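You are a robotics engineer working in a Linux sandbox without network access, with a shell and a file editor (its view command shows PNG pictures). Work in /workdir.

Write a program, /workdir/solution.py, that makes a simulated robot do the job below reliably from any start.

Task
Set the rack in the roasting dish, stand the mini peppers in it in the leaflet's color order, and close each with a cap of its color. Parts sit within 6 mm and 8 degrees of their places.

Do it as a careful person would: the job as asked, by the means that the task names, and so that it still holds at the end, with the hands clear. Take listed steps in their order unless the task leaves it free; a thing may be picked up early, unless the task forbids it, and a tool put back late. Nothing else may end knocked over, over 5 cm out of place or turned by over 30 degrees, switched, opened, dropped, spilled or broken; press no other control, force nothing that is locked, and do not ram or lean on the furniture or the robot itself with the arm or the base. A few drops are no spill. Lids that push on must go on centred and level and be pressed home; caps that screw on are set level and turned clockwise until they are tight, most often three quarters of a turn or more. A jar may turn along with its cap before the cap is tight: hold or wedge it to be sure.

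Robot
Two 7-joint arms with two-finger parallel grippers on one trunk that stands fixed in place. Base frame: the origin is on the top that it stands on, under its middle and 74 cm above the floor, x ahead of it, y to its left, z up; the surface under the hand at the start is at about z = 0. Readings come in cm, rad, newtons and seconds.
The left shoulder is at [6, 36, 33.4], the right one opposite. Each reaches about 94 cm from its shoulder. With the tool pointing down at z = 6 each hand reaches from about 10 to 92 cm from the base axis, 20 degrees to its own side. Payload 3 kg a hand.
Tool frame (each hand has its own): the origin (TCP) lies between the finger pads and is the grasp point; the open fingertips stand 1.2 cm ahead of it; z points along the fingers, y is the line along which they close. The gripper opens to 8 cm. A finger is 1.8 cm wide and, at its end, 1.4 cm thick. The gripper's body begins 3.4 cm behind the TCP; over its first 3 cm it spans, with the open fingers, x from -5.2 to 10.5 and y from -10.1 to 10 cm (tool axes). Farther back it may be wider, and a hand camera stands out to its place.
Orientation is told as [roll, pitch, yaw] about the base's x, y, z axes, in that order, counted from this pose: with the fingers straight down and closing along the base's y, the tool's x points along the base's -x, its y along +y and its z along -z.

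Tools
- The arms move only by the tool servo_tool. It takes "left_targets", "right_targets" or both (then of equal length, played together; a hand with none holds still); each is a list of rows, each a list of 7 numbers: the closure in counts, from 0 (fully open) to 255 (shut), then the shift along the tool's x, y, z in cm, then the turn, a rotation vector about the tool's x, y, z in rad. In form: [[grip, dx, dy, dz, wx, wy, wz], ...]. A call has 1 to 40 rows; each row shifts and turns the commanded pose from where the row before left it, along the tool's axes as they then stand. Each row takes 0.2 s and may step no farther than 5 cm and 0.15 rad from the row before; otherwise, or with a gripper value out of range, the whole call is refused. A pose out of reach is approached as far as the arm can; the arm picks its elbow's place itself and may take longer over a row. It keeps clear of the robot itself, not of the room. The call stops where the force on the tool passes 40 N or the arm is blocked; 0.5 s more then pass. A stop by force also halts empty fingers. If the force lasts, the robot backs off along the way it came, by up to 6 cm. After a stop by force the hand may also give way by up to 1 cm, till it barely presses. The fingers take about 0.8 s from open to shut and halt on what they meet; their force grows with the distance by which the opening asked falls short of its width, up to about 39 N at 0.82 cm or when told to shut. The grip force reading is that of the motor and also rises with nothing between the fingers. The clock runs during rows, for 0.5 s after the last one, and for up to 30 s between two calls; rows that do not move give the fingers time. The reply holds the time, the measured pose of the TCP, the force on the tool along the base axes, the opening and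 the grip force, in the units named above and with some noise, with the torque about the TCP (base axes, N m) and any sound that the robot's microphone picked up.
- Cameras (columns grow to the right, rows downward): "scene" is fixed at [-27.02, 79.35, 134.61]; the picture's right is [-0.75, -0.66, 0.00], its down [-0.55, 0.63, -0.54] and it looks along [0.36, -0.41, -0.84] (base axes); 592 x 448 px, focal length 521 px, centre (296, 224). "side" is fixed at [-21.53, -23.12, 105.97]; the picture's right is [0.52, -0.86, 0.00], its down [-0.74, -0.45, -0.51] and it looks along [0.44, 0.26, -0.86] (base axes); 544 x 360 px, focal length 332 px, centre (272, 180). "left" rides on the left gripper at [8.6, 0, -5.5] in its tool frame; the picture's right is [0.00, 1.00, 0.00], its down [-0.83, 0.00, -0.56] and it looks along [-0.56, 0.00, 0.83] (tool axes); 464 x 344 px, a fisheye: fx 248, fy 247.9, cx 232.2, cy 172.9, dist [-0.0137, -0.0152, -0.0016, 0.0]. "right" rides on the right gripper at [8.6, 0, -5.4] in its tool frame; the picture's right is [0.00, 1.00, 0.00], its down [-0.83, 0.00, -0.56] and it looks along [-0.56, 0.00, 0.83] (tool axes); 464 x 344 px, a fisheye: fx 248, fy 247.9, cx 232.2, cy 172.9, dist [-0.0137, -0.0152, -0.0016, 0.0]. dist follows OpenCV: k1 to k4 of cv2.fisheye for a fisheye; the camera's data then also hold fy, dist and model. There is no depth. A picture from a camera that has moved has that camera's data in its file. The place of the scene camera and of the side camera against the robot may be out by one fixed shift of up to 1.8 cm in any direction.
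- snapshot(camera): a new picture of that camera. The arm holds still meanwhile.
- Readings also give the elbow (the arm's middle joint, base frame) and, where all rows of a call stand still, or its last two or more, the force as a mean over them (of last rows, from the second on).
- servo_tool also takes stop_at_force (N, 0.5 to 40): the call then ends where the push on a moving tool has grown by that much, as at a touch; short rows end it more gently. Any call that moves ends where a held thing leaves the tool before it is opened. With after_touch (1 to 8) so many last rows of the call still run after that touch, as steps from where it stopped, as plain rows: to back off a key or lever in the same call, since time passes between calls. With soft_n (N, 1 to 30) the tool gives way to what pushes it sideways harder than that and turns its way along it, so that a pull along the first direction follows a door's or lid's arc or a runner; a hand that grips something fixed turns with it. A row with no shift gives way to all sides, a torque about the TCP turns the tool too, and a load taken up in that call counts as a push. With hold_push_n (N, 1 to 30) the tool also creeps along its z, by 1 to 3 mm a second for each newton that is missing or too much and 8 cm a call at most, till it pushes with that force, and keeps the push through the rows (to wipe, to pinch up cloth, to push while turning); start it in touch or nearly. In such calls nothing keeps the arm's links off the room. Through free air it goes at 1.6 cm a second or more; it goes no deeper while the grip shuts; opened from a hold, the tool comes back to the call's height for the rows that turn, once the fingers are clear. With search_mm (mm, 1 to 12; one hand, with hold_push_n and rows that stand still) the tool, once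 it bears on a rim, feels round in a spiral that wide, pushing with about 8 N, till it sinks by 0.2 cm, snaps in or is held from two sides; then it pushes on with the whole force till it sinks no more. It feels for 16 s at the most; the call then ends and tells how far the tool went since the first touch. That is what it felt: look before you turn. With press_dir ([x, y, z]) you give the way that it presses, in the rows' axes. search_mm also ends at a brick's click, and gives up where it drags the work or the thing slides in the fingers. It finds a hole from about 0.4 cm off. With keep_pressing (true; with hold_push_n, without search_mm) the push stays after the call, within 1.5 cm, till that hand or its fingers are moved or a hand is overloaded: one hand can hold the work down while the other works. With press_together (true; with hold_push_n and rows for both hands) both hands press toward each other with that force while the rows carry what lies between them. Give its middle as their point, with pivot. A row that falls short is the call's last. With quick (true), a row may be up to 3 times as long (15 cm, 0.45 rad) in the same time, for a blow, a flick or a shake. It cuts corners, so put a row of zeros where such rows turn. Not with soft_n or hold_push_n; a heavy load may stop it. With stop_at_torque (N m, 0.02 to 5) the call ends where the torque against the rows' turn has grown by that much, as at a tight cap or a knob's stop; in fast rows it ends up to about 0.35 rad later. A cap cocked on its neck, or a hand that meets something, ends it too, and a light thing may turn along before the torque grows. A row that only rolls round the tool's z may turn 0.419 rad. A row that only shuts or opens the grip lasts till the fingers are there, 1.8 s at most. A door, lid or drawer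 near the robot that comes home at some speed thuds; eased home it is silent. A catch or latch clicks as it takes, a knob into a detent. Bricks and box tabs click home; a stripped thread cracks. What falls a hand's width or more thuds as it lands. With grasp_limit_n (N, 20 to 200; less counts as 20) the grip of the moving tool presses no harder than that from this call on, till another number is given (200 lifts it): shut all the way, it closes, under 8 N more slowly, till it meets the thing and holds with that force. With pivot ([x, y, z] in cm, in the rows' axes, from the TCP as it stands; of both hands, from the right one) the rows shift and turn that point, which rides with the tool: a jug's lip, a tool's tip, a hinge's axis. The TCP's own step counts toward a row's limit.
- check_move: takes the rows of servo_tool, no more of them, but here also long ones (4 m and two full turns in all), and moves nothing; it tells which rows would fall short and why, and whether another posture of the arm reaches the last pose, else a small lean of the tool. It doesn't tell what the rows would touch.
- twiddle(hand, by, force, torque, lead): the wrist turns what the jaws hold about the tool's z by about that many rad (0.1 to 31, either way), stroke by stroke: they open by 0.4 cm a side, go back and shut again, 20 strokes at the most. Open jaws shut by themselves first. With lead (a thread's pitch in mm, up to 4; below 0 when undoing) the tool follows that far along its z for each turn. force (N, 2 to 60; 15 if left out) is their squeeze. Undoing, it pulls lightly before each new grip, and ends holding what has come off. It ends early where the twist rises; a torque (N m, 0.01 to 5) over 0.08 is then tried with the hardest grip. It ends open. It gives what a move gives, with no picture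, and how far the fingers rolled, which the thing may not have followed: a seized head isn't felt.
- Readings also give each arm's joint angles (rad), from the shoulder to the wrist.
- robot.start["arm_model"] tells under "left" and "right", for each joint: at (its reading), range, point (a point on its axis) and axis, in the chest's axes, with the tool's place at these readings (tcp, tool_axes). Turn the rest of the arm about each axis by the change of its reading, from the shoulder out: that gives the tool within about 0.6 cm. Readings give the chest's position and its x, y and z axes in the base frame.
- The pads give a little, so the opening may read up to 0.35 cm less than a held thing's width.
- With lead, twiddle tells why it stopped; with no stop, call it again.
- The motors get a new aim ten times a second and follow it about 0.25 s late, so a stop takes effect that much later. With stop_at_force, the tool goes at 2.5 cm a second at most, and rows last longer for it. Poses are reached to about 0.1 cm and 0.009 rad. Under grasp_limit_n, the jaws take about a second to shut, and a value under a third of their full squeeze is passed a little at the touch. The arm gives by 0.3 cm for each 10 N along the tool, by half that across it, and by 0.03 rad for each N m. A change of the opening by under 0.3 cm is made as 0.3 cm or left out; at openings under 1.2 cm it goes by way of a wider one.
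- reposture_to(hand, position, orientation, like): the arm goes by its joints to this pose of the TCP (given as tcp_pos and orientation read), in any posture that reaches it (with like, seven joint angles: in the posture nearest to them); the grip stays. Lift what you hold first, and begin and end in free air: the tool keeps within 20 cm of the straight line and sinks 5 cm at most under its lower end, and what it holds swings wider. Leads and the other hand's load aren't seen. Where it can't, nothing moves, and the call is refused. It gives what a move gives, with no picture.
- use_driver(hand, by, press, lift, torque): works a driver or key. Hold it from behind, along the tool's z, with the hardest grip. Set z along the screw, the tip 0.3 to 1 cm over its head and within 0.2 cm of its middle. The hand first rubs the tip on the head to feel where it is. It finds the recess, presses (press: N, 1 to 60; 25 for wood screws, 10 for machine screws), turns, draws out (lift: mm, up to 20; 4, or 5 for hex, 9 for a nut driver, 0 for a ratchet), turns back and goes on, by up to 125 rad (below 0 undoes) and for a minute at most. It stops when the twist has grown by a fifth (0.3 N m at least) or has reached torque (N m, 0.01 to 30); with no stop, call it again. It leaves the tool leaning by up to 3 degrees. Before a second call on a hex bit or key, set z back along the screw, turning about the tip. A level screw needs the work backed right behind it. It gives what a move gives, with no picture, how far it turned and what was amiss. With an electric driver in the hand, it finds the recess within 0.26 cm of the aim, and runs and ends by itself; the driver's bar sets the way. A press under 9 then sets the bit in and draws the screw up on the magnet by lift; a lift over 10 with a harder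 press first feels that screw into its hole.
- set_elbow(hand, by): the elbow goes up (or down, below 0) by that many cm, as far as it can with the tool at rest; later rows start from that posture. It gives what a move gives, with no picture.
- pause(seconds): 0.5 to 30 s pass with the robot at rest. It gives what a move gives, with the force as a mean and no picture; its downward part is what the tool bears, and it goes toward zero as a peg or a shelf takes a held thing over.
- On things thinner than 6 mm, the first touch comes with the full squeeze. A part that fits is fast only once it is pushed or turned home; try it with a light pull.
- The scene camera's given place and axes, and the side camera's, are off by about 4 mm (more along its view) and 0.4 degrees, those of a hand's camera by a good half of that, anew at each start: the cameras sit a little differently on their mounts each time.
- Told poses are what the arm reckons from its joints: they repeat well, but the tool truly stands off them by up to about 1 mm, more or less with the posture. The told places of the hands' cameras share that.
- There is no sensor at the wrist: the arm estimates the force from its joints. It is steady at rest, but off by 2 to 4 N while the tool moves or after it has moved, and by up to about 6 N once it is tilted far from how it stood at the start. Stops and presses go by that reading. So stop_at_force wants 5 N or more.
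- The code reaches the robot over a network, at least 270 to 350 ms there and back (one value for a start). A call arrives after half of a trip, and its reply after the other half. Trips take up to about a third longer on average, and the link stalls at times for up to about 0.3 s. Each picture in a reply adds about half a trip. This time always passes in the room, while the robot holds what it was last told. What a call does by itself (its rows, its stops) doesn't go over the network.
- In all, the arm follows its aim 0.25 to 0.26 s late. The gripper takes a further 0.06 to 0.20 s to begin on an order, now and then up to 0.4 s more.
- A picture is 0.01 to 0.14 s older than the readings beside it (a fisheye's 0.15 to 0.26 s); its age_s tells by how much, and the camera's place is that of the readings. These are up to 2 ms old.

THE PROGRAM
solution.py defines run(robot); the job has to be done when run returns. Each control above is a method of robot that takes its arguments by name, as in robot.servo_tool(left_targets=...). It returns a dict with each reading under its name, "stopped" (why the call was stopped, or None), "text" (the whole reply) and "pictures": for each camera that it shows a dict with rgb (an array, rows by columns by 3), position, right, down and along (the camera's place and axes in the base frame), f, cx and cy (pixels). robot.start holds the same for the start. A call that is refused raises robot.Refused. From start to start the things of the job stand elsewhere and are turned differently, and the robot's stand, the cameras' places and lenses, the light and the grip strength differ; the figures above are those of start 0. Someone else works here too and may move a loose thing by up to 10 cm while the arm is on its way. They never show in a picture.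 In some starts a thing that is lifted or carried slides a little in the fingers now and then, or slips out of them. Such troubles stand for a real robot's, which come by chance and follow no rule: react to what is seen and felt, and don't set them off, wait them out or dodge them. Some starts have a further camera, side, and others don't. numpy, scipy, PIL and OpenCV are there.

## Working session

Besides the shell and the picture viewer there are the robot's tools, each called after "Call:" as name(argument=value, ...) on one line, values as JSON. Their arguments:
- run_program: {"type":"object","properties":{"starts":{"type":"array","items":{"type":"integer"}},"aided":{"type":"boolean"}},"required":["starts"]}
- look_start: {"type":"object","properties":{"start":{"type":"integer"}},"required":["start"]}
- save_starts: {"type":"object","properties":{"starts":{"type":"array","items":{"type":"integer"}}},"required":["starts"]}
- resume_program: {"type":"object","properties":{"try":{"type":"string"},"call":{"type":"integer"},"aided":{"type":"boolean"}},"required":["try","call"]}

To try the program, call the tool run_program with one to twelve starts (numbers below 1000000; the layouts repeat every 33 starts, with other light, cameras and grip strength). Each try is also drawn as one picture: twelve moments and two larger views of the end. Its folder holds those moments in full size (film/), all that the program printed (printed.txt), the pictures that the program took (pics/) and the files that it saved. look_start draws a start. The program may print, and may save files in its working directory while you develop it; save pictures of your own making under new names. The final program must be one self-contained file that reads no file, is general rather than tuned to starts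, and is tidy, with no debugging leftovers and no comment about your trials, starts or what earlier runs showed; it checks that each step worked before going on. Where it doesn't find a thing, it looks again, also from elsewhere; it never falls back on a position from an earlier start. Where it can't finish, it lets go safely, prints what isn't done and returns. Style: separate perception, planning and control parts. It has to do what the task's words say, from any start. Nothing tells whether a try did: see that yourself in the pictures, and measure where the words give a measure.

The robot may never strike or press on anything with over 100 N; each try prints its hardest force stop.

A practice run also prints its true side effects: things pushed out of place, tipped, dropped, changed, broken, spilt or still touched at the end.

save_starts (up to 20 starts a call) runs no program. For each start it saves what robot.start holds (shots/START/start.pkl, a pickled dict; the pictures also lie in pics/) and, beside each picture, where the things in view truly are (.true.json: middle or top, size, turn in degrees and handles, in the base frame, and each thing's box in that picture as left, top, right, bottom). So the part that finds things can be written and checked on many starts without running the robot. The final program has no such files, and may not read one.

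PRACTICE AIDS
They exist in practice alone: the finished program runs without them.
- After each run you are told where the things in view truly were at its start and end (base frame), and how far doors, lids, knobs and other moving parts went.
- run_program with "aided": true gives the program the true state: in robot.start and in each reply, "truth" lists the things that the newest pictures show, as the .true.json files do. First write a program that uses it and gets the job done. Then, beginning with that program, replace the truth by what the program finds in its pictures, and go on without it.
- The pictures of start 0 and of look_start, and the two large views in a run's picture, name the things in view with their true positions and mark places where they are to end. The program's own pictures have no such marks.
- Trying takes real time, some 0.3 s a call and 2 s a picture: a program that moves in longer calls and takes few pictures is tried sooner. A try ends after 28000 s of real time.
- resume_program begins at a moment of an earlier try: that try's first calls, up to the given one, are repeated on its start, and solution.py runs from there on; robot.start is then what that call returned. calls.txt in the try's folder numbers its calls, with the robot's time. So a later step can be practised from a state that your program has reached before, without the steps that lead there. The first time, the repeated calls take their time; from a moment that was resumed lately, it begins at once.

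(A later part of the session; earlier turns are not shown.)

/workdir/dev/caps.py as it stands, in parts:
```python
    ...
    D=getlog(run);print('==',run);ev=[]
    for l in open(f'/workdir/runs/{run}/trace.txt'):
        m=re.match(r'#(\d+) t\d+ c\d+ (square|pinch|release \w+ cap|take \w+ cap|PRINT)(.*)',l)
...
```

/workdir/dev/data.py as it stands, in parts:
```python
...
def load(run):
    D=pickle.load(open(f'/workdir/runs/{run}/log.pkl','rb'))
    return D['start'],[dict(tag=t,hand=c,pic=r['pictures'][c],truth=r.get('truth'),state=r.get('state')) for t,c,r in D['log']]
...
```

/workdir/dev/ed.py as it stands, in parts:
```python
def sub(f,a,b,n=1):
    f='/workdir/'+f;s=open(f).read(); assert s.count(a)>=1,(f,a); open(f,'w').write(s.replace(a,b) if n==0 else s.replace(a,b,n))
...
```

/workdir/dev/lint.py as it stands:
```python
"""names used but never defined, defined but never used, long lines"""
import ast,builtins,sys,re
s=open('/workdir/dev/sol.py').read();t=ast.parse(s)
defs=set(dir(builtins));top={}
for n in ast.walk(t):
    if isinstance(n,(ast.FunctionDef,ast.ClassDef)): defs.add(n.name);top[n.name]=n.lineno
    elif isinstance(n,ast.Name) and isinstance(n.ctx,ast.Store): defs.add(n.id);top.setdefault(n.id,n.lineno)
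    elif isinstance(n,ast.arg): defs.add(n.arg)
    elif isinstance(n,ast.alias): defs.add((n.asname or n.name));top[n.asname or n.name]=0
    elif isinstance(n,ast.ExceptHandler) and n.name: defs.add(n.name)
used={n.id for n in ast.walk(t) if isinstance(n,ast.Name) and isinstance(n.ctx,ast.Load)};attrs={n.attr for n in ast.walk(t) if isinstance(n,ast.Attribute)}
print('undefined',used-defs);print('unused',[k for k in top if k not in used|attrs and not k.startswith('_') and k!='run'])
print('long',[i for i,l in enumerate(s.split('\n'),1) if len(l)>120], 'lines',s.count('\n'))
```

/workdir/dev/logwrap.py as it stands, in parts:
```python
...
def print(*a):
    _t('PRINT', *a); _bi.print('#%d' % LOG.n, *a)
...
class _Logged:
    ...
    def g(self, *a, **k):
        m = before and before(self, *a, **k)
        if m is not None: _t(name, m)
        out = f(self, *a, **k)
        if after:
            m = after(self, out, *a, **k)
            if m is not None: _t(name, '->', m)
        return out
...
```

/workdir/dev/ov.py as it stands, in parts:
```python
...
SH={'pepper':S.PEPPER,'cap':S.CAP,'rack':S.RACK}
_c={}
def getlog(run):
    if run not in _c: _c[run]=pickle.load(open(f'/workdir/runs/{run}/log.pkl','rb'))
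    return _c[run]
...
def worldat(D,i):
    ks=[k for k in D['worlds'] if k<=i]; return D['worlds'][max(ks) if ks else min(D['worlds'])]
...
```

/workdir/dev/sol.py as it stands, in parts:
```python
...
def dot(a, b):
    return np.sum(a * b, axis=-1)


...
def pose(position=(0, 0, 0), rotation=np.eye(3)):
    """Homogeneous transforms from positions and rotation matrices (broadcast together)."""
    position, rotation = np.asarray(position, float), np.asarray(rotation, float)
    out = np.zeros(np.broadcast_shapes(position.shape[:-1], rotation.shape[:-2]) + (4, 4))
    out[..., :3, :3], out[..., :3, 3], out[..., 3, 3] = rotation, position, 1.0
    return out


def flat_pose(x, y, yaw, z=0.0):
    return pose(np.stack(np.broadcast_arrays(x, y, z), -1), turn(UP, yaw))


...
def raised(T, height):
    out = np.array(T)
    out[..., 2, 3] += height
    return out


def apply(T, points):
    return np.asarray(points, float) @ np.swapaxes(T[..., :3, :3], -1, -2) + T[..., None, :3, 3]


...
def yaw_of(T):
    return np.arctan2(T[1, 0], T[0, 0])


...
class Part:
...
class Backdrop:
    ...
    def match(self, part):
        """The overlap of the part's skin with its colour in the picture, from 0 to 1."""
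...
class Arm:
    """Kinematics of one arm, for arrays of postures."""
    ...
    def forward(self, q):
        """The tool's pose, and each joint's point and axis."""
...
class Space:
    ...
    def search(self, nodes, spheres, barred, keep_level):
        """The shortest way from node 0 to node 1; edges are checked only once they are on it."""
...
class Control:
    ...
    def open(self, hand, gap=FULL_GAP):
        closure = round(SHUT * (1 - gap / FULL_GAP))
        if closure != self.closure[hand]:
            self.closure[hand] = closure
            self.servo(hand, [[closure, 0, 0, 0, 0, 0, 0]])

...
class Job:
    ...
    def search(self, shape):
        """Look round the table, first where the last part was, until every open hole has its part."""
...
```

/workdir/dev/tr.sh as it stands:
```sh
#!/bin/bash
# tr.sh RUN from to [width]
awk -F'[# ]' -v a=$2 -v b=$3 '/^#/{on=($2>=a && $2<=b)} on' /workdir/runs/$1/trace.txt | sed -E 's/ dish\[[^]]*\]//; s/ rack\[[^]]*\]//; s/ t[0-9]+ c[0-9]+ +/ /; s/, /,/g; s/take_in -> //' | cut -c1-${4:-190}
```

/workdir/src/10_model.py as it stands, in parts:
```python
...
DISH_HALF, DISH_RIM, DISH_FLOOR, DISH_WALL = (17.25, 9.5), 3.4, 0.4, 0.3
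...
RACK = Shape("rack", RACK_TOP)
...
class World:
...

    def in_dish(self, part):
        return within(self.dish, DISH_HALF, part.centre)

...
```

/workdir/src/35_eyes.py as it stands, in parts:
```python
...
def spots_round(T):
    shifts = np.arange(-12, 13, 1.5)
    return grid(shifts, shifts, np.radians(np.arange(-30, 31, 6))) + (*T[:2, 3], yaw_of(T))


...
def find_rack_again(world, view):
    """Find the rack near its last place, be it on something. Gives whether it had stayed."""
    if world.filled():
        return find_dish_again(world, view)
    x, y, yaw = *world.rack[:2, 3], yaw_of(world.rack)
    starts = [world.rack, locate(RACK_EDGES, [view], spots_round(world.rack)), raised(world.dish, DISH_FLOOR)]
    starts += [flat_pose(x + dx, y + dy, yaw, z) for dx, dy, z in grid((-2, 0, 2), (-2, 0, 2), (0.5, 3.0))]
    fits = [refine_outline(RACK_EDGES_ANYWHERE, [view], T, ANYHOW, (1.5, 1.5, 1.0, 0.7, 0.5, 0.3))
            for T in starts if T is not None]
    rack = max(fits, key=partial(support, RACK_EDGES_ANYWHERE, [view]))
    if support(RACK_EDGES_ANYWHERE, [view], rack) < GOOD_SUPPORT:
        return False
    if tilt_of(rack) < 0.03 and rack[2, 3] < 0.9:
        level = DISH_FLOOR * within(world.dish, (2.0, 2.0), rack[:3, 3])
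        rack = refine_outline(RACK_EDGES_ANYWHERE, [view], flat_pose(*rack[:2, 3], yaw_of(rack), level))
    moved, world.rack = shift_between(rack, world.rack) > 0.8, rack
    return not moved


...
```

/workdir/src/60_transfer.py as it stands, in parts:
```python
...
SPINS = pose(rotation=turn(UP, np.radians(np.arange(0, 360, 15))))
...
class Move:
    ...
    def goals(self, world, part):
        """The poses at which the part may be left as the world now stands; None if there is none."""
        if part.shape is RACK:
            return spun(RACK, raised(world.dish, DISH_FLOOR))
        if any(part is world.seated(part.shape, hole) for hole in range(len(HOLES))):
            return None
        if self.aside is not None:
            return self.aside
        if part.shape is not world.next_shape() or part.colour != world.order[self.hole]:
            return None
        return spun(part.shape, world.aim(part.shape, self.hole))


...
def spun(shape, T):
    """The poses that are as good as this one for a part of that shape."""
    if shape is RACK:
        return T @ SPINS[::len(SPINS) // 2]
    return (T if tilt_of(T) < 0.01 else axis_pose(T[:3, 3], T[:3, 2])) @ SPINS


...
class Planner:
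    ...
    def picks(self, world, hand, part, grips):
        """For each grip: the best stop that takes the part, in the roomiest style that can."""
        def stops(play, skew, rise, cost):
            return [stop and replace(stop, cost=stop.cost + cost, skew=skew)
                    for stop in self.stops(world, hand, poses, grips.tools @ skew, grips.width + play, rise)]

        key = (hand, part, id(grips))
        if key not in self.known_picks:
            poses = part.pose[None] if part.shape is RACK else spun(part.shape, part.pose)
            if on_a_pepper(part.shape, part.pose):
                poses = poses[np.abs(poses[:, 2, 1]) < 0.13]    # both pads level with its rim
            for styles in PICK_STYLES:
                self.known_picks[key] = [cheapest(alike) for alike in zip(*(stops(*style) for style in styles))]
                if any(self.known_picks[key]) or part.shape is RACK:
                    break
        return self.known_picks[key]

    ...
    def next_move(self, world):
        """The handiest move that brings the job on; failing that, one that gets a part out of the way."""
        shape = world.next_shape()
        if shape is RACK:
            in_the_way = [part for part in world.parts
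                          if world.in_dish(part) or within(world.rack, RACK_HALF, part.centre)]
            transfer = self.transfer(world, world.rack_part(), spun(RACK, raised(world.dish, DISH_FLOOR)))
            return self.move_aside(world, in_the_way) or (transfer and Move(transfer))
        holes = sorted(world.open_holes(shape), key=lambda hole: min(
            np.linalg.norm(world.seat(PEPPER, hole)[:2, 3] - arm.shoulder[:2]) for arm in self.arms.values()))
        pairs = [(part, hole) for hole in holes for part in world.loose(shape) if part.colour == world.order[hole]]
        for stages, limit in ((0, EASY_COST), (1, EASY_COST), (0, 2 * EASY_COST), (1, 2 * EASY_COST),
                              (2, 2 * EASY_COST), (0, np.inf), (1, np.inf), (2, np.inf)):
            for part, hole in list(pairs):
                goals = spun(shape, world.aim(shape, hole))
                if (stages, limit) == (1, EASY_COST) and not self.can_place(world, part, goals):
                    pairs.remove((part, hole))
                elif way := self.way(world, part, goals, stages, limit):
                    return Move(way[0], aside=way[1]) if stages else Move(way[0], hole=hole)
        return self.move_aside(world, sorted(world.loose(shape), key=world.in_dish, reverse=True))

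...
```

```bash
cd /workdir/dev && export OMP_NUM_THREADS=1 && python3 judge.py $(ls ../runs | grep ^033); cd ..; bash dev/tr.sh 033_start259 28 75 200
```

```text
033_start253 rack [0. 0.] -0.3 | n 7 7 pepper/rack 0.20/0.29 /dish 0.19/0.29 | cap/pepper 0.14/0.22 /rack 0.15/0.42 /dish 0.15/0.42 z [3.2, 7.3] tilt 0 dish err [0.1  0.05]
033_start254 rack [-0.1  0. ] -0.4 | n 7 7 pepper/rack 0.16/0.22 /dish 0.14/0.23 | cap/pepper 0.10/0.22 /rack 0.15/0.21 /dish 0.18/0.24 z [3.2, 7.3] tilt 0 dish err [-0.11  0.12]
033_start255 rack [-0.1  0.1] 0.3 | n 7 7 pepper/rack 0.12/0.22 /dish 0.14/0.35 | cap/pepper 0.14/0.22 /rack 0.17/0.33 /dish 0.17/0.38 z [3.2, 7.3] tilt 0 dish err [-0.06 -0.04]
033_start256 rack [0. 0.] 0.1 | n 7 7 pepper/rack 0.16/0.28 /dish 0.15/0.29 | cap/pepper 0.14/0.22 /rack 0.12/0.14 /dish 0.11/0.14 z [3.2, 7.3] tilt 0 dish err [0.1  0.03]
033_start257 rack [ 0.1 -0.1] -0.1 | n 7 7 pepper/rack 0.20/0.36 /dish 0.10/0.22 | cap/pepper 0.20/0.22 /rack 0.22/0.37 /dish 0.22/0.22 z [3.2, 7.3] tilt 0 dish err [-0.16  0.02]
033_start258 rack [0.11 0.09] -0.0 | n 7 7 pepper/rack 0.20/0.28 /dish 0.13/0.22 | cap/pepper 0.12/0.20 /rack 0.21/0.38 /dish 0.11/0.25 z [3.2, 7.3] tilt 0 dish err [-0.08  0.06]
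033_start259 rack [ 0.1 -0.1] -179.4 | n 7 7 pepper/rack 0.12/0.26 /dish 0.22/0.37 | cap/pepper 0.14/0.20 /rack 0.24/0.40 /dish 0.23/0.49 z [3.2, 7.3] tilt 0 dish err [-0.09 -0.19]
033_start260 rack [ 0.1 -0.2] -0.0 | n 7 7 pepper/rack 0.18/0.30 /dish 0.23/0.40 | cap/pepper 0.20/0.22 /rack 0.13/0.36 /dish 0.23/0.58 z [3.2, 7.3] tilt 0 dish err [ 0.08 -0.07]
033_start261 rack [0.2  0.01] 0.1 | n 7 7 pepper/rack 0.15/0.20 /dish 0.25/0.39 | cap/pepper 0.14/0.20 /rack 0.17/0.27 /dish 0.29/0.41 z [3.2, 7.3] tilt 0 dish err [ 0.07 -0.05]
033_start262 rack [ 0.09 -0.11] -0.1 | n 7 7 pepper/rack 0.17/0.31 /dish 0.23/0.36 | cap/pepper 0.14/0.20 /rack 0.14/0.23 /dish 0.15/0.26 z [3.2, 7.3] tilt 0 dish err [ 0.06 -0.02]
033_start263 rack [ 0.1  -0.01] -0.2 | n 7 7 pepper/rack 0.24/0.30 /dish 0.17/0.27 | cap/pepper 0.14/0.20 /rack 0.31/0.41 /dish 0.25/0.31 z [3.2, 7.3] tilt 0 dish err [-0.18 -0.07]
#28 repos right [19.15,-13.86,31.21] gap 7.99 F [0.2,0.5,0.7]   
#29 pic10 8P 8C
#30 repos right [25.82,-15.63,23.68] gap 7.99 F [-0.4,1.7,0.1]   
#31 pic11 8P 8C
#32 repos right [35.98,-35.99,43.4] gap 7.99 F [-0.8,0.8,-0.9]   
#33 repos left [40.59,65.44,23.64] gap 7.99 F [-0.1,-1.5,-0.4]   
#34 pic12 8P 8C
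#35 repos left [40.56,63.55,23.76] gap 7.99 F [0.8,1.0,0.9]   
#36 repos left [40.59,61.59,23.68] gap 7.99 F [-0.1,0.6,-2.6]   
#37 pic13 8P 8C
#37 survey -> ['orange','green','yellow','red','red','yellow','green','orange']
   red pepper c[19.58,-13.38,3.92] tilt0 s0.98 v3
   yellow pepper c[19.2,-25.98,4.01] tilt2 s0.99 v3
   red pepper c[20.43,-39.91,2.6] tilt85 s1.00 v3
   green pepper c[19.69,-5.24,3.89] tilt3 s0.91 v3
   green pepper c[30.26,-31.64,3.96] tilt1 s0.98 v3
   yellow pepper c[38.75,-3.15,2.44] tilt85 s1.00 v3
   orange pepper c[28.2,-13.46,3.89] tilt1 s0.94 v3
   yellow cap c[40.94,51.08,2.31] tilt6 s1.00 v3
   orange pepper c[11.16,-9.97,2.93] tilt5 s0.97 v3
   green cap c[39.05,59.76,2.14] tilt0 s1.00 v3
   yellow cap c[47.8,77.59,2.44] tilt8 s0.98 v3
   red cap c[37.79,72.37,2.17] tilt3 s0.99 v3
   orange cap c[46.92,67.58,2.12] tilt1 s0.99 v3
   green cap c[38.23,80.7,1.67] tilt25 s1.00 v3
   red cap c[47.72,58.72,2.11] tilt3 s0.81 v3
   orange cap c[52.17,50.85,1.63] tilt29 s0.99 v3
#37 next_move -> steel rack hole None cost 4.1
#38 repos left [22.63,64.14,13.34] gap 7.99 F [1.8,-2.0,-0.6]   
#39 servo left [22.67,64.13,13.34] gap 4.11 F [1.5,-1.9,-0.7]   
#40 pic14 8P 8C
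#40 take steel rack c[22.4,64.22,2.4] tilt0 s0.00 v0 UNPROVEN | left tcp[22.6,64.2,4.3] z[-0.47,0.17,-0.87] cost0.8 | left tcp[25.7,23.0,4.7] z[-0.48,0.13,-0.87] cost2.1
#41 servo left [22.65,64.13,10.36] gap 4.11 F [-0.5,-2.0,-0.6]   
#42 servo left [22.5,64.25,4.38] gap 4.11 F [1.8,0.4,0.1] {'stop_at_force': 8.0}  
#43 servo left [22.5,64.23,4.39] gap 1.77 F [1.2,-0.5,1.7] {'grasp_limit_n': 40}  
#44 servo left [22.39,64.14,10.52] gap 0.0 F [0.4,-1.8,0.1]   STOP stopped in row 5 (left hand): the held thing left the tool; the commanded pose is now the measured one
#45 servo left [22.41,64.17,10.53] gap 7.99 F [0.7,-1.7,-0.2]   
#45 PRINT Trying again: the steel rack slipped out of the fingers.
#45 clear_up {'rack','dish'}pic14 8P 8C
#46 repos left [32.97,43.52,21.42] gap 7.99 F [0.2,-1.1,-0.5]   
#47 repos left [25.69,23.0,25.85] gap 7.99 F [0.3,0.0,0.8]   
#48 pic15 8P 8C
#49 repos left [22.45,64.16,25.84] gap 7.99 F [-0.1,-2.5,-0.1]   
#50 pic16 10P 8C
#50 next_move -> steel rack hole None cost 4.4
#51 repos left [23.74,63.51,19.37] gap 7.99 F [0.8,-0.5,-0.7]   
#52 repos left [22.18,64.51,13.35] gap 7.99 F [0.7,-2.1,-1.7]   
#53 servo left [22.2,64.5,13.35] gap 4.11 F [0.8,-2.1,-1.6]   
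#54 pic17 10P 8C
#54 take steel rack c[22.24,64.2,2.4] tilt0 s0.00 v0 UNPROVEN | left tcp[22.1,64.3,4.3] z[0.32,-0.38,-0.87] cost0.7 | left tcp[25.6,22.8,4.7] z[-0.35,0.35,-0.87] cost2.2
#55 servo left [22.12,64.29,10.38] gap 4.11 F [-1.2,0.5,-0.3]   
#56 servo left [22.14,64.32,4.23] gap 4.11 F [0.9,-1.7,-0.9] {'stop_at_force': 8.0}  
#57 servo left [22.14,64.33,4.24] gap 1.73 F [0.4,-1.4,-1.1] {'grasp_limit_n': 40}  
#58 servo left [22.08,64.3,13.33] gap 1.73 F [-0.1,-1.0,-4.4]   
#59 pic18 10P 8C LOAD steel rack c[22.09,64.08,11.34] tilt0 s0.86 v0 UNPROVEN intool[-2.06,0.14,3.88]
#59 plan_place -> left tcp[25.5,22.7,4.8] z[-0.36,0.35,-0.86] cost2.2
#60 repos left [31.13,39.0,44.75] gap 1.73 F [0.2,-0.8,-3.0]   
#61 repos left [25.49,22.73,13.8] gap 1.73 F [-0.5,-1.0,-3.8]   
#62 pic19 10P 8C LOAD steel rack c[25.27,23.02,11.85] tilt0 s0.85 v0 UNPROVEN intool[-1.88,0.06,3.94]
#63 repos right [39.9,-20.22,39.9] gap 7.99 F [-0.9,0.3,-1.0]   
#64 repos right [36.54,-3.88,35.66] gap 7.99 F [-0.2,-0.1,-0.7]   
#65 pic20 10P 8C LOAD steel rack c[25.3,23.03,11.87] tilt0 s0.85 v0 UNPROVEN intool[-1.88,0.06,3.94]
#65 plan_place -> left tcp[25.7,22.7,4.8] z[-0.36,0.35,-0.86] cost0.7
#66 servo left [25.56,22.71,11.62] gap 1.73 F [-0.1,-1.7,-2.2]   
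#67 servo left [25.68,22.57,4.75] gap 1.73 F [-1.0,-2.4,-3.5] {'stop_at_force': 8.0}  
#67 release steel rack c[25.44,22.85,2.8] tilt0 s0.85 v0 UNPROVEN
#68 servo left [25.68,22.57,4.76] gap 2.96 F [-1.2,-2.5,-0.6]   
#69 servo left [25.64,22.6,13.68] gap 2.96 F [0.1,-0.4,-0.8]   
#70 pic21 10P 8C
#70 next_move -> orange pepper hole 0 cost 5.6
#71 repos left [42.04,60.93,43.38] gap 2.96 F [-0.2,-2.1,-0.7]   
#72 repos right [28.43,-13.41,14.25] gap 7.99 F [0.2,1.7,0.0]   
#73 servo right [28.43,-13.42,14.23] gap 7.31 F [0.6,1.5,-0.1]   
#74 pic22 10P 8C
#74 take orange pepper c[28.21,-13.46,3.96] tilt0 s0.97 v3 | right tcp[28.4,-13.4,5.3] z[-0.49,-0.1,-0.87] cost0.6 | right tcp[21.3,34.8,4.6] z[-0.44,0.25,-0.87] cost3.6
#75 servo right [28.35,-13.4,11.23] gap 7.31 F [2.3,1.0,-0.2]   
```

```bash
cd /workdir && cat dev/build.py dev/ov.py; ls dev; cat dev/logwrap.py 2>/dev/null | head -120
```

```text
import sys,glob
s=''.join(open(f).read() for f in sorted(glob.glob('/workdir/src/*.py'))).rstrip('\n')+'\n'
open('/workdir/dev/sol.py','w').write(s)
if len(sys.argv)>1:
    for f in sys.argv[1:]:
        if f!='final': s+='\n\n'+open(f'/workdir/dev/{f}.py').read()
    open('/workdir/solution.py','w').write(s)
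"""ov.py RUN cols scale idx... : pictures with the believed world drawn in"""
import sys,pickle,numpy as np,cv2
sys.path.insert(0,'/workdir/dev')
import data; from data import S,dots,bright; from mont import mont
SH={'pepper':S.PEPPER,'cap':S.CAP,'rack':S.RACK}
_c={}
def getlog(run):
    if run not in _c: _c[run]=pickle.load(open(f'/workdir/runs/{run}/log.pkl','rb'))
    return _c[run]
def mkworld(d):
    W=S.World(corner=d['corner'],leaflet=d['leaflet'],order=d['order'],dish=d['dish'],rack=d['rack'],boards=list(d['boards']))
    W.parts=[S.Part(SH[s],c,T,[],sc) for s,c,T,sc,n in d['parts']]
    return W
def worldat(D,i):
    ks=[k for k in D['worlds'] if k<=i]; return D['worlds'][max(ks) if ks else min(D['worlds'])]
def mkview(D,i):
    t,h,r=D['log'][i];st=r['state'];d=worldat(D,i)
    if 'casts' not in D: D['casts']={k:[S.View(q['pictures'][k],k,data.tool_of(q['state'],k),8,np.eye(4)).cast for t2,k2,q in D['log'][:30] if k2==k] for k in S.HANDS}
    v=S.View(r['pictures'][h],h,data.tool_of(st,h),st[h+'_finger_gap'],d['mounts'][h],(),D['casts'][h]);v.bgr=np.dstack(v.maps["rgb"][::-1]).astype(np.uint8);v.tag=t;v.state=st
    return v
COL={'red':(255,0,255),'orange':(0,200,255),'yellow':(255,255,255),'green':(255,255,0)}
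def draw(W,v,load=None,sc=2):
    im=cv2.resize(bright(v.bgr),None,fx=sc,fy=sc,interpolation=cv2.INTER_CUBIC)
    if W.dish is not None: dots(im,v.project(S.DISH_EDGES.at(W.dish)[0]),(255,0,0),sc)
    if W.rack is not None: dots(im,v.project(S.RACK_EDGES.at(W.rack)[0]),(0,255,0),sc)
    for p in W.parts+([load] if load else []):
        if p.shape is S.RACK: dots(im,v.project(S.RACK_EDGES.at(p.pose)[0]),(0,255,0),sc);continue
        if S.dot(S.unit(p.centre-v.eye),v.frame[:3,2])<0.3: continue
        for pts,l in S.pieces(W,p,v.eye): dots(im,v.project(S.contour(v,pts,24)[0]),COL[p.colour],sc,0.8)
        u=v.project(p.centre)*sc;cv2.putText(im,'%s%.2f'%(p.shape.name[0],p.score),(int(u[0])-18,int(u[1])),0,0.42,(255,255,255),1,cv2.LINE_AA)
    return im
def show(run,idx,cols,scale,out='/workdir/view/a.png'):
    D=getlog(run);ims=[]
    for i in idx:
        d=worldat(D,i);W=mkworld(d);l=d['load']
        ims.append(draw(W,mkview(D,i),l and S.Part(SH[l[0]],l[1],l[2],[],l[3])))
    mont(ims,cols,out,scale/2,[f'{i} {D["log"][i][0]} {D["log"][i][1]}' for i in idx])
if __name__=='__main__': show(sys.argv[1],[int(a) for a in sys.argv[4:]],int(sys.argv[2]),float(sys.argv[3]))
base.py
build.py
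bump.py
cam.py
caps.py
cock.py
cock2.py
colstat.py
data.py
drag.py
e1.py
e2.py
e3.py
e4.py
e5.py
e6.py
e7.py
e8.py
ed.py
evalone.py
evalparts.py
fitrule.py
fitshape.py
hits.sh
insp.py
judge.py
kin.py
labels.py
lint.py
logwrap.py
maps.py
mksurv.py
mlp.py
mont.py
mounts.pkl
ov.py
parts.pkl
q.py
q2.py
rp.py
scatter.py
showlog.py
sol.py
summ.py
surv.py
survtest.py
t1.py
t2.py
tr.sh
wb.py
wire.py
worlds.pkl
x.py
import pickle as _pk, time as _tm, traceback as _tb, builtins as _bi
_run = run
_OUT = []
def _t(*a):
    _OUT.append('#%d t%.0f c%.0f ' % (LOG.n, LOG.state['t'], _tm.process_time() - _T0) + ' '.join(str(x) for x in a))
def print(*a):
    _t('PRINT', *a); _bi.print('#%d' % LOG.n, *a)
def _r(x, n=1): return np.round(np.asarray(x, float), n).tolist()
def _p(p): return '%s c%s tilt%.0f s%.2f v%d' % (p, _r(p.centre, 2), np.degrees(tilt_of(p.pose)), p.score, len(p.views)) + ('' if p.proven else ' UNPROVEN')
def _stop(s): return '%s tcp%s z%s cost%.1f' % (s.hand, _r(s.tool[:3, 3]), _r(s.tool[:3, 2], 2), s.cost)
class _Logged:
    def __init__(s, r):
        s._r = r; s.start = r.start; s.Refused = r.Refused; s.log = []; s.state = r.start; s.n = 0; s.worlds = {}; s.qs = {}; s.likes = {}
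    def __getattr__(s, name):
        def call(**kw):
            s.n += 1
            if 'like' in kw: s.likes[s.n] = kw['like']
            try: rep = getattr(s._r, name)(**kw)
            except s.Refused as e:
                _t('REFUSED', name, kw.get('hand'), _r(kw.get('position', 0)), _r(kw.get('like', 0), 2), e); raise
            if 'left_tcp_pos' in rep: s.state = rep; s.qs[s.n] = {h: rep[h + '_joint angles'] for h in HANDS}
            h = kw.get('hand') or kw.get('camera') or ('left' if 'left_targets' in kw else 'right')
            if name != 'snapshot':
                _t('  ', name[:5], h, _r(rep[h + '_tcp_pos'], 2), 'gap', rep[h + '_finger_gap'], 'F', _r(rep[h + '_ft_force']),
                   {k: v for k, v in kw.items() if k not in ('left_targets', 'right_targets', 'hand', 'position', 'orientation', 'like')} or '',
                   'dq%s' % _r(np.array(rep[h + '_joint angles']) - kw['like'], 1) if 'like' in kw and np.abs(np.array(rep[h + '_joint angles']) - kw['like']).max() > 0.15 else '',
                   'STOP ' + rep['stopped'][:150] if rep.get('stopped') else '')
            extra = [l for l in rep['text'].split('\n') if not l.startswith(('left', 'right', 'chest', 't:', 'head', 'taken', 'stopped', 'stops so far', 'hardest press'))]
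            if extra: _t('TEXT', extra)
            if name == 'snapshot':
                rep['state'] = {k: v for k, v in s.state.items() if k not in ('pictures', 'truth', 'text', 'arm_model')}
                s.log.append(('#%d' % s.n, kw['camera'], rep))
            return rep
        return call
def _wrap(cls, name, before=None, after=None):
    f = getattr(cls, name)
    def g(self, *a, **k):
        m = before and before(self, *a, **k)
        if m is not None: _t(name, m)
        out = f(self, *a, **k)
        if after:
            m = after(self, out, *a, **k)
            if m is not None: _t(name, '->', m)
        return out
    setattr(cls, name, g)
def _dump(job):
    w = job.world
    return dict(corner=w.corner, leaflet=w.leaflet, order=w.order, dish=w.dish, rack=w.rack, boards=list(w.boards), mounts=dict(job.mounts),
                parts=[(p.shape.name, p.colour, p.pose, p.score, len(p.views)) for p in w.parts],
                load=job.load and (job.load.part.shape.name, job.load.part.colour, job.carried().pose, job.load.part.score))
def _after_look(job, view, *a, **k):
    LOG.worlds[len(LOG.log) - 1] = _dump(job); w = job.world
    m = 'pic%d %dP %dC dish%s' % (len(LOG.log) - 1, sum(p.shape is PEPPER for p in w.parts), sum(p.shape is CAP for p in w.parts), _r([*w.dish[:2, 3], np.degrees(yaw_of(w.dish))], 2))
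    if w.rack is not None: m += ' rack%s' % _r([*w.rack[:3, 3], np.degrees(yaw_of(w.rack))], 2)
    if job.load: m += ' LOAD ' + _p(job.carried()) + ' intool%s' % _r(job.load.in_tool[:3, 3], 2)
    return m
_wrap(Job, 'take_in', after=_after_look)
_wrap(Job, 'clear_up', before=lambda j: str(j.world.doubts) + _after_look(j, None) if j.world.doubts else None)
_wrap(Job, 'survey', after=lambda j, o: '\n   '.join([str(j.world.order)] + [_p(p) for p in j.world.parts]))
_wrap(Job, 'take', before=lambda j, t, *a: _p(t.part) + ' | ' + _stop(t.pick) + ' | ' + _stop(t.place))
_wrap(Job, 'release', before=lambda j, *a: _p(j.carried()))
_wrap(Job, 'plan_place', after=lambda j, o, *a: _stop(o) if o else 'None')
_wrap(Job, 'search', before=lambda j, *a: '')
_wrap(Planner, 'next_move', after=lambda j, o, *a: o and '%s hole %s cost %.1f' % (o.transfer.part, o.hole, o.transfer.cost))
_wrap(Job, 'stand_back', before=lambda j: '\n   '.join([''] + [_p(p) for p in j.world.parts]))
def run(robot):
    global LOG, _T0
    LOG = _Logged(robot); _T0 = _tm.process_time()
    try: _run(LOG)
    except Exception: print(_tb.format_exc()[-1200:])
    finally:
        _pk.dump(dict(start=robot.start, log=LOG.log, worlds=LOG.worlds, qs=LOG.qs, likes=LOG.likes), open('log.pkl', 'wb')); open('trace.txt', 'w').write('\n'.join(_OUT) + '\n')
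        _bi.print('cpu %.0f' % (_tm.process_time() - _T0), 'pics', len(LOG.log), 't', LOG.state['t'], 'MB', __import__('resource').getrusage(0).ru_maxrss >> 10)
```

```bash
cd /workdir/dev && cat > bias.py <<'EOF'
"""where released parts truly end against where they were believed to be released"""
import sys,re,os,pickle;sys.path.insert(0,'/workdir/dev')
from ov import *
import ov
np.set_printoptions(precision=2,suppress=True,linewidth=200)
rows=[]
for run in sys.argv[1:]:
    if not os.path.exists(f'/workdir/runs/{run}/log.pkl'): continue
    D=getlog(run);T=None
    for t,h,r in D['log'][::-1][:4]:
        if r.get('truth') and (T is None or len(r['truth'])>len(T)): T=r['truth']
    if not T: continue
    d=worldat(D,len(D['log']));g=lambda n:[t for t in T if n in t['name']]
    def P(t,ref):
        y=np.radians(t['yaw']);e=(S.yaw_of(ref)-y+np.pi/2)%np.pi-np.pi/2
        return S.flat_pose(*t['centre'][:2],y+np.clip(e,-0.0087,0.0087))
    dish,rack=P(g('dish')[0],d['dish']),P(g('rack')[0],d['rack'])
    arms={h:S.Arm(D['start'],h) for h in S.HANDS}
    last={}
    for l in open(f'/workdir/runs/{run}/trace.txt'):
        m=re.search(r'plan_place -> (\w+) tcp',l)
        if m: hand=m.group(1)
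        m=re.match(r'#(\d+) .*release (\w+) (\w+) c(\[.*?\]) tilt(\d+)',l)
        if m:
            c=np.array(eval(m.group(4)));n=int(m.group(1));kind=m.group(3)
            tr=g({'pepper':'mini','cap':'cap','rack':'rack'}[kind])
            tr=[t for t in tr if np.linalg.norm(np.subtract(t['centre'][:2],c[:2]))<1.2]
            if not tr or (kind=='cap' and c[2]<5): continue
            tool=arms[hand].forward(np.array(D['qs'][n][hand]))[0]
            tc=np.array(tr[0]['centre'])
            ref=rack if kind=='pepper' else dish
            hol=lambda F: min(S.apply(F,np.c_[S.HOLES,np.zeros(8)])[:,:2],key=lambda p:np.linalg.norm(p-tc[:2]))
            bp=[S.Part(SH[s],cc,TT).centre for s,cc,TT,sc,nn in d['parts'] if s==kind]
            bp=min(bp,key=lambda p:np.linalg.norm(p[:2]-tc[:2])) if bp else d['rack'][:3,3]
            pep=[t['centre'] for t in g('mini') if np.linalg.norm(np.subtract(t['centre'][:2],c[:2]))<1.2]
            last[(kind,tuple(tc))]=dict(run=run,kind=kind,hand=hand,tool=tool,c=c,true=tc,tilt=int(m.group(5)),hole=hol(rack),dhole=hol(dish),seen=bp,pep=pep[0] if pep else None)
    rows+=last.values(); ov._c.clear()
pickle.dump(rows,open('bias.pkl','wb'));print(len(rows))
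EOF
export OMP_NUM_THREADS=1; time python3 bias.py $(ls ../runs | grep -E '^03[0-3]')
cat > q.py <<'EOF'
import pickle,numpy as np
np.set_printoptions(precision=3,suppress=True,linewidth=200)
R=pickle.load(open('bias.pkl','rb'))
def st(a):
    a=np.array(a);return 'n%d mean %s sd %s'%(len(a),a.mean(0),a.std(0))
for kind in('rack','pepper','cap'):
  for hand in('left','right'):
    rs=[r for r in R if r['kind']==kind and r['hand']==hand]
    if len(rs)<3: continue
    print(kind,hand)
    def ax(r):
        y=r['tool'][:2,1];y=y/np.linalg.norm(y);return np.array([[y[1],-y[0]],y])
    for nm,f in(('true-released',lambda r:r['true'][:2]-r['c'][:2]),('seen-true',lambda r:r['seen'][:2]-r['true'][:2]),('released-hole',lambda r:r['c'][:2]-r['hole']),('true-hole',lambda r:r['true'][:2]-r['hole']),('true-dhole',lambda r:r['true'][:2]-r['dhole'])):
        if kind=='rack' and 'hole' in nm: continue
        print('   %-14s base'%nm,st([f(r) for r in rs]),' tool',st([ax(r)@f(r) for r in rs]))
    if kind=='cap':
        rs=[r for r in rs if r['pep']]
        f=lambda r:r['true'][:2]-r['pep'][:2];print('   true-pep       base',st([f(r) for r in rs]),' tool',st([ax(r)@f(r) for r in rs]))
        f=lambda r:r['c'][:2]-r['pep'][:2];print('   released-pep   base',st([f(r) for r in rs]),' tool',st([ax(r)@f(r) for r in rs]))
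EOF
python3 q.py
```

```text
657
rack left
   true-released  base n44 mean [-0.042 -0.043] sd [0.12  0.112]  tool n44 mean [-0.036 -0.056] sd [0.119 0.11 ]
   seen-true      base n44 mean [-0.017  0.021] sd [0.104 0.121]  tool n44 mean [-0.019  0.017] sd [0.095 0.128]
pepper left
   true-released  base n159 mean [-0.025 -0.006] sd [0.147 0.147]  tool n159 mean [-0.024 -0.032] sd [0.166 0.121]
   seen-true      base n159 mean [-0.012  0.011] sd [0.101 0.119]  tool n159 mean [0.016 0.009] sd [0.108 0.112]
   released-hole  base n159 mean [0.079 0.462] sd [0.618 3.803]  tool n159 mean [-0.327  0.128] sd [3.228 2.127]
   true-hole      base n159 mean [0.055 0.456] sd [0.624 3.813]  tool n159 mean [-0.35   0.095] sd [3.23 2.14]
   true-dhole     base n159 mean [0.004 0.406] sd [0.635 3.808]  tool n159 mean [-0.358  0.057] sd [3.218 2.14 ]
pepper right
   true-released  base n149 mean [-0.006 -0.031] sd [0.14  0.125]  tool n149 mean [-0.032 -0.022] sd [0.153 0.106]
   seen-true      base n149 mean [-0.004  0.013] sd [0.104 0.114]  tool n149 mean [ 0.01  -0.001] sd [0.11  0.108]
   released-hole  base n149 mean [0.003 0.051] sd [0.138 0.136]  tool n149 mean [0.027 0.01 ] sd [0.132 0.149]
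   true-hole      base n149 mean [-0.003  0.02 ] sd [0.136 0.139]  tool n149 mean [-0.005 -0.012] sd [0.132 0.144]
   true-dhole     base n149 mean [-0.057 -0.03 ] sd [0.131 0.142]  tool n149 mean [-0.02  -0.014] sd [0.136 0.15 ]
cap left
   true-released  base n304 mean [-0.021 -0.006] sd [0.095 0.084]  tool n304 mean [-0.005 -0.017] sd [0.103 0.076]
   seen-true      base n304 mean [ 0.003 -0.002] sd [0.118 0.112]  tool n304 mean [0.011 0.017] sd [0.117 0.11 ]
   released-hole  base n304 mean [0.014 0.039] sd [0.158 0.159]  tool n304 mean [-0.018  0.021] sd [0.161 0.158]
   true-hole      base n304 mean [-0.007  0.033] sd [0.147 0.14 ]  tool n304 mean [-0.023  0.005] sd [0.148 0.141]
   true-dhole     base n304 mean [-0.061 -0.017] sd [0.139 0.142]  tool n304 mean [-0.019 -0.019] sd [0.161 0.129]
   true-pep       base n288 mean [-0.008  0.011] sd [0.109 0.1  ]  tool n288 mean [-0.011  0.001] sd [0.108 0.101]
   released-pep   base n288 mean [0.012 0.019] sd [0.131 0.12 ]  tool n288 mean [-0.007  0.017] sd [0.127 0.125]
real	0m2.617s
user	0m1.131s
sys	0m0.838s
```

```bash
cd /workdir/dev && cat > x.py <<'EOF'
from ed import *
sub('src/10_model.py','''    def in_dish(self, part):''','''    def rack_seat(self, rack):
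        """Where the rack belongs, the same way round as at a pose that it has."""
        return self.dish @ flat_pose(0, 0, np.pi * (dot(rack[:3, 0], self.dish[:3, 0]) < 0), DISH_FLOOR)

    def in_dish(self, part):''')
sub('src/60_transfer.py','''            return spun(RACK, raised(world.dish, DISH_FLOOR))
''','''            return spun(RACK, world.rack_seat(part.pose))
''')
sub('src/60_transfer.py','''        return T @ SPINS[::len(SPINS) // 2]
''','''        return T[None]
''')
sub('src/60_transfer.py','''poses = part.pose[None] if part.shape is RACK else spun(part.shape, part.pose)''','''poses = spun(part.shape, part.pose)''')
sub('src/60_transfer.py','''spun(RACK, raised(world.dish, DISH_FLOOR)))''','''spun(RACK, world.rack_seat(world.rack)))''')
sub('src/35_eyes.py','''spots_round(world.rack)), raised(world.dish, DISH_FLOOR)]''','''spots_round(world.rack)), world.rack_seat(world.rack)]''')
EOF
python3 x.py; cd ..; python3 dev/build.py logwrap; python3 dev/lint.py; bash dev/tr.sh 033_start254 183 215 190; echo; bash dev/tr.sh 033_start259 450 480 190
```

```text
undefined set()
unused []
long [] lines 2579
#183 repos left [36.26,-16.52,12.73] gap 5.89 F [1.4,2.2,0.6]   
#184 servo left [36.26,-16.39,12.76] gap 7.28 F [0.2,1.5,1.2]   
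#185 pic44 8P 8C
#185 take green pepper c[34.23,-16.57,3.51] tilt87 s0.99 v2 | left tcp[36.1,-16.5,3.9] z[-0.73,-0.03,-0.68] cost1.6 | left tcp[35.2,14.1,5.2] z[-0.46,0.45,-0.77] cost2.8
#186 servo left [36.13,-16.51,9.86] gap 7.28 F [0.1,0.7,0.4]   
#187 servo left [36.16,-16.5,3.94] gap 7.28 F [2.5,2.8,0.6] {'stop_at_force': 8.0}  
#188 servo left [36.16,-16.5,3.94] gap 4.84 F [2.2,2.8,0.5] {'grasp_limit_n': 20}  
#189 servo left [36.12,-16.53,12.92] gap 4.8 F [3.2,0.5,-1.9]   
#189 plan_place -> left tcp[35.2,14.1,5.3] z[-0.46,0.45,-0.77] cost2.8
#190 repos left [36.79,-9.5,13.34] gap 4.8 F [0.2,0.6,-1.8]   
#191 repos left [36.88,-1.94,13.66] gap 4.84 F [0.4,1.3,2.5]   
#192 repos left [36.38,5.99,14.01] gap 4.84 F [1.8,-0.9,0.5]   
#193 repos left [35.26,14.11,14.31] gap 4.84 F [3.6,0.5,0.8]   
#194 pic45 7P 8C LOAD green pepper c[34.62,14.97,12.09] tilt11 s0.96 v1 intool[2.85,-0.04,4.22]
#194 plan_place -> None
#194 PRINT Trying again: the green pepper could not be set down there.
#194 plan_place -> left tcp[35.5,-16.3,5.9] z[-0.77,0.03,-0.63] cost3.5
#194 plan_place -> left tcp[35.5,-16.3,5.9] z[-0.77,0.03,-0.63] cost3.5
#195 repos left [35.47,-16.22,14.88] gap 4.8 F [2.3,-0.4,0.0]   
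#196 pic46 7P 8C LOAD green pepper c[34.11,-15.95,12.84] tilt1 s0.97 v1 intool[2.93,-0.06,4.21]
#196 plan_place -> left tcp[35.3,-16.3,6.0] z[-0.77,0.02,-0.64] cost1.9
#197 servo left [35.3,-16.23,12.95] gap 4.8 F [2.3,1.5,-0.6]   
#198 servo left [35.38,-16.34,6.08] gap 4.8 F [0.5,2.1,5.3] {'stop_at_force': 8.0}  
#198 release green pepper c[34.04,-16.09,4.03] tilt0 s0.97 v1
#199 servo left [35.38,-16.36,6.08] gap 6.01 F [1.0,0.5,-0.1]   
#200 servo left [35.33,-16.32,14.85] gap 6.01 F [2.2,0.4,0.6]   
#201 pic47 8P 8C
#201 next_move -> green pepper hole 1 cost 3.8
#202 repos left [33.97,-15.9,14.25] gap 6.01 F [0.3,2.6,3.1]   
#203 servo left [33.97,-15.9,14.25] gap 7.32 F [0.5,2.4,3.2]   
#204 pic48 8P 8C
#204 take green pepper c[33.75,-15.88,3.82] tilt0 s0.97 v2 | left tcp[33.8,-15.9,5.2] z[-0.15,0.1,-0.98] cost0.7 | left tcp[35.0,14.2,4.7] z[-0.15,0.09,-0.98] cost1.5
#205 servo left [33.79,-15.87,11.19] gap 7.32 F [0.5,-0.8,1.4]   
#206 servo left [33.76,-15.91,5.29] gap 7.32 F [1.6,1.3,1.6] {'stop_at_force': 8.0}  
#207 servo left [33.76,-15.91,5.28] gap 4.84 F [1.8,1.0,1.8] {'grasp_limit_n': 20}  
#208 servo left [33.8,-15.81,14.32] gap 4.84 F [0.0,1.5,-1.4]   
#208 plan_place -> left tcp[35.0,14.3,4.8] z[-0.15,0.09,-0.98] cost1.6
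#209 repos left [34.97,14.25,13.76] gap 4.84 F [2.7,0.8,0.3]   
#210 pic49 7P 8C LOAD green pepper c[34.96,14.39,12.32] tilt2 s0.92 v1 intool[0.75,-0.04,4.27]
#210 plan_place -> left tcp[35.0,14.1,4.7] z[-0.13,0.16,-0.98] cost0.4
#211 servo left [34.98,14.06,11.68] gap 4.84 F [0.9,0.4,1.0]   
#212 servo left [34.96,14.02,4.74] gap 4.84 F [0.6,-0.2,1.2] {'stop_at_force': 8.0}  STOP stopped in row 18 (left hand): the force on the tool changed by as much as was asked; the commanded 
#212 release green pepper c[34.97,14.21,3.31] tilt0 s0.92 v1
#213 servo left [34.96,14.02,4.73] gap 6.04 F [0.5,0.1,1.4]   
#214 servo left [34.95,14.01,13.77] gap 6.04 F [1.5,0.6,0.9]   
#215 pic50 8P 8C
#215 next_move -> orange cap hole 7 cost 6.6

#450 servo left [52.25,50.97,11.59] gap 5.98 F [-1.3,-2.0,-1.8]   
#451 pic89 10P 8C
#451 take orange cap c[52.1,50.73,1.6] tilt28 s0.95 v3 | left tcp[52.2,50.9,2.5] z[0.57,-0.46,-0.68] cost5.7 | left tcp[29.6,10.6,7.4] z[-0.19,0.92,-0.34] cost4.0
#452 servo left [52.14,50.96,8.49] gap 5.98 F [-0.4,-0.9,-1.7]   
#453 servo left [52.26,50.91,2.6] gap 5.98 F [0.6,-0.7,-2.8] {'stop_at_force': 8.0}  
#454 servo left [52.25,50.91,2.59] gap 4.49 F [0.6,-0.8,-2.6] {'grasp_limit_n': 20}  
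#455 servo left [52.2,50.94,11.54] gap 4.49 F [-0.8,-0.9,-1.9]   
#455 plan_place -> left tcp[29.6,10.6,7.4] z[-0.19,0.92,-0.34] cost4.0
#456 repos left [52.23,50.91,35.54] gap 4.49 F [0.4,1.0,-2.9]   
#457 repos left [53.0,25.69,32.23] gap 4.42 F [-0.1,-0.3,-1.5]   
#458 repos left [40.82,6.44,29.07] gap 4.42 F [1.4,-1.0,-0.1]   
#459 repos left [29.63,10.59,16.42] gap 4.42 F [0.0,1.1,-1.4]   
#460 pic90 10P 7C LOAD orange cap c[29.49,11.34,15.41] tilt10 s0.91 v1 intool[-1.87,0.02,1.27]
#460 plan_place -> None
#460 PRINT Trying again: the orange cap could not be set down there.
#460 plan_place -> None
#460 plan_place -> None
#460 plan_place -> None
#460 plan_place -> None
#460 plan_place -> None
#460 plan_place -> left tcp[28.2,-10.4,3.8] z[-0.41,0.7,-0.58] cost3.0
#460 plan_place -> left tcp[28.2,-10.4,3.8] z[-0.41,0.7,-0.58] cost3.0
#461 repos left [28.21,-10.37,12.83] gap 4.42 F [1.6,-1.6,-0.3]   
#462 pic91 10P 7C LOAD orange cap c[28.0,-9.9,11.51] tilt27 s0.90 v1 intool[-1.96,0.05,1.36]
#462 plan_place -> left tcp[28.2,-10.5,4.0] z[-0.41,0.72,-0.56] cost1.8
#463 servo left [28.23,-10.5,10.94] gap 4.42 F [-0.2,-1.7,-1.9]   
#464 servo left [28.19,-10.52,3.97] gap 4.42 F [0.0,0.5,-0.8] {'stop_at_force': 8.0}  
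#464 release orange cap c[27.97,-10.02,2.66] tilt26 s0.90 v1
#465 servo left [28.19,-10.51,3.97] gap 5.71 F [0.0,0.6,-0.6]   
#466 servo left [28.23,-10.51,12.98] gap 5.71 F [1.1,-0.5,-3.2]   
#467 pic92 10P 8C
#467 next_move -> orange cap hole 7 cost 4.3
#468 repos left [28.77,-11.52,10.07] gap 5.71 F [1.4,-3.0,-1.2]   
#469 repos left [28.07,-10.11,12.1] gap 5.71 F [0.5,-0.7,-0.7]   
#470 servo left [28.06,-10.11,12.08] gap 7.0 F [0.3,-1.0,-0.7]   
#471 pic93 10P 8C
#471 take orange cap c[28.24,-10.52,2.22] tilt4 s0.99 v2 | left tcp[28.2,-10.6,2.8] z[-0.01,0.06,-1.0] cost0.6 | left tcp[29.6,11.0,7.0] z[0.0,0.0,-1.0] cost1.6
#472 servo left [28.19,-10.54,8.77] gap 7.0 F [0.4,1.0,-0.1]   
#473 servo left [28.36,-10.58,2.82] gap 7.0 F [0.3,-1.3,-0.8] {'stop_at_force': 8.0}  
#474 servo left [28.32,-10.59,2.79] gap 4.52 F [0.4,-1.2,-0.8] {'grasp_limit_n': 20}  
#475 servo left [28.29,-10.59,11.82] gap 4.52 F [-0.3,-0.8,-1.0]   
#475 plan_place -> left tcp[29.6,10.9,7.1] z[0.0,-0.0,-1.0] cost1.8
#476 repos left [29.58,11.0,16.12] gap 4.52 F [0.3,-1.3,-0.9]   
#477 pic94 10P 7C LOAD orange cap c[29.54,11.09,15.43] tilt0 s0.93 v1 intool[0.09,0.01,1.89]
#477 plan_place -> left tcp[29.7,10.9,7.2] z[-0.0,0.01,-1.0] cost0.5
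#478 servo left [29.66,10.8,14.46] gap 4.52 F [1.6,-1.6,-2.3]   
#479 servo left [29.65,10.81,7.43] gap 4.52 F [-1.2,-0.7,0.3] {'stop_at_force': 8.0}  
#479 release orange cap c[29.59,10.9,6.74] tilt1 s0.93 v1
#480 servo left [29.64,10.81,7.43] gap 5.71 F [-1.1,-0.7,0.5]   
```

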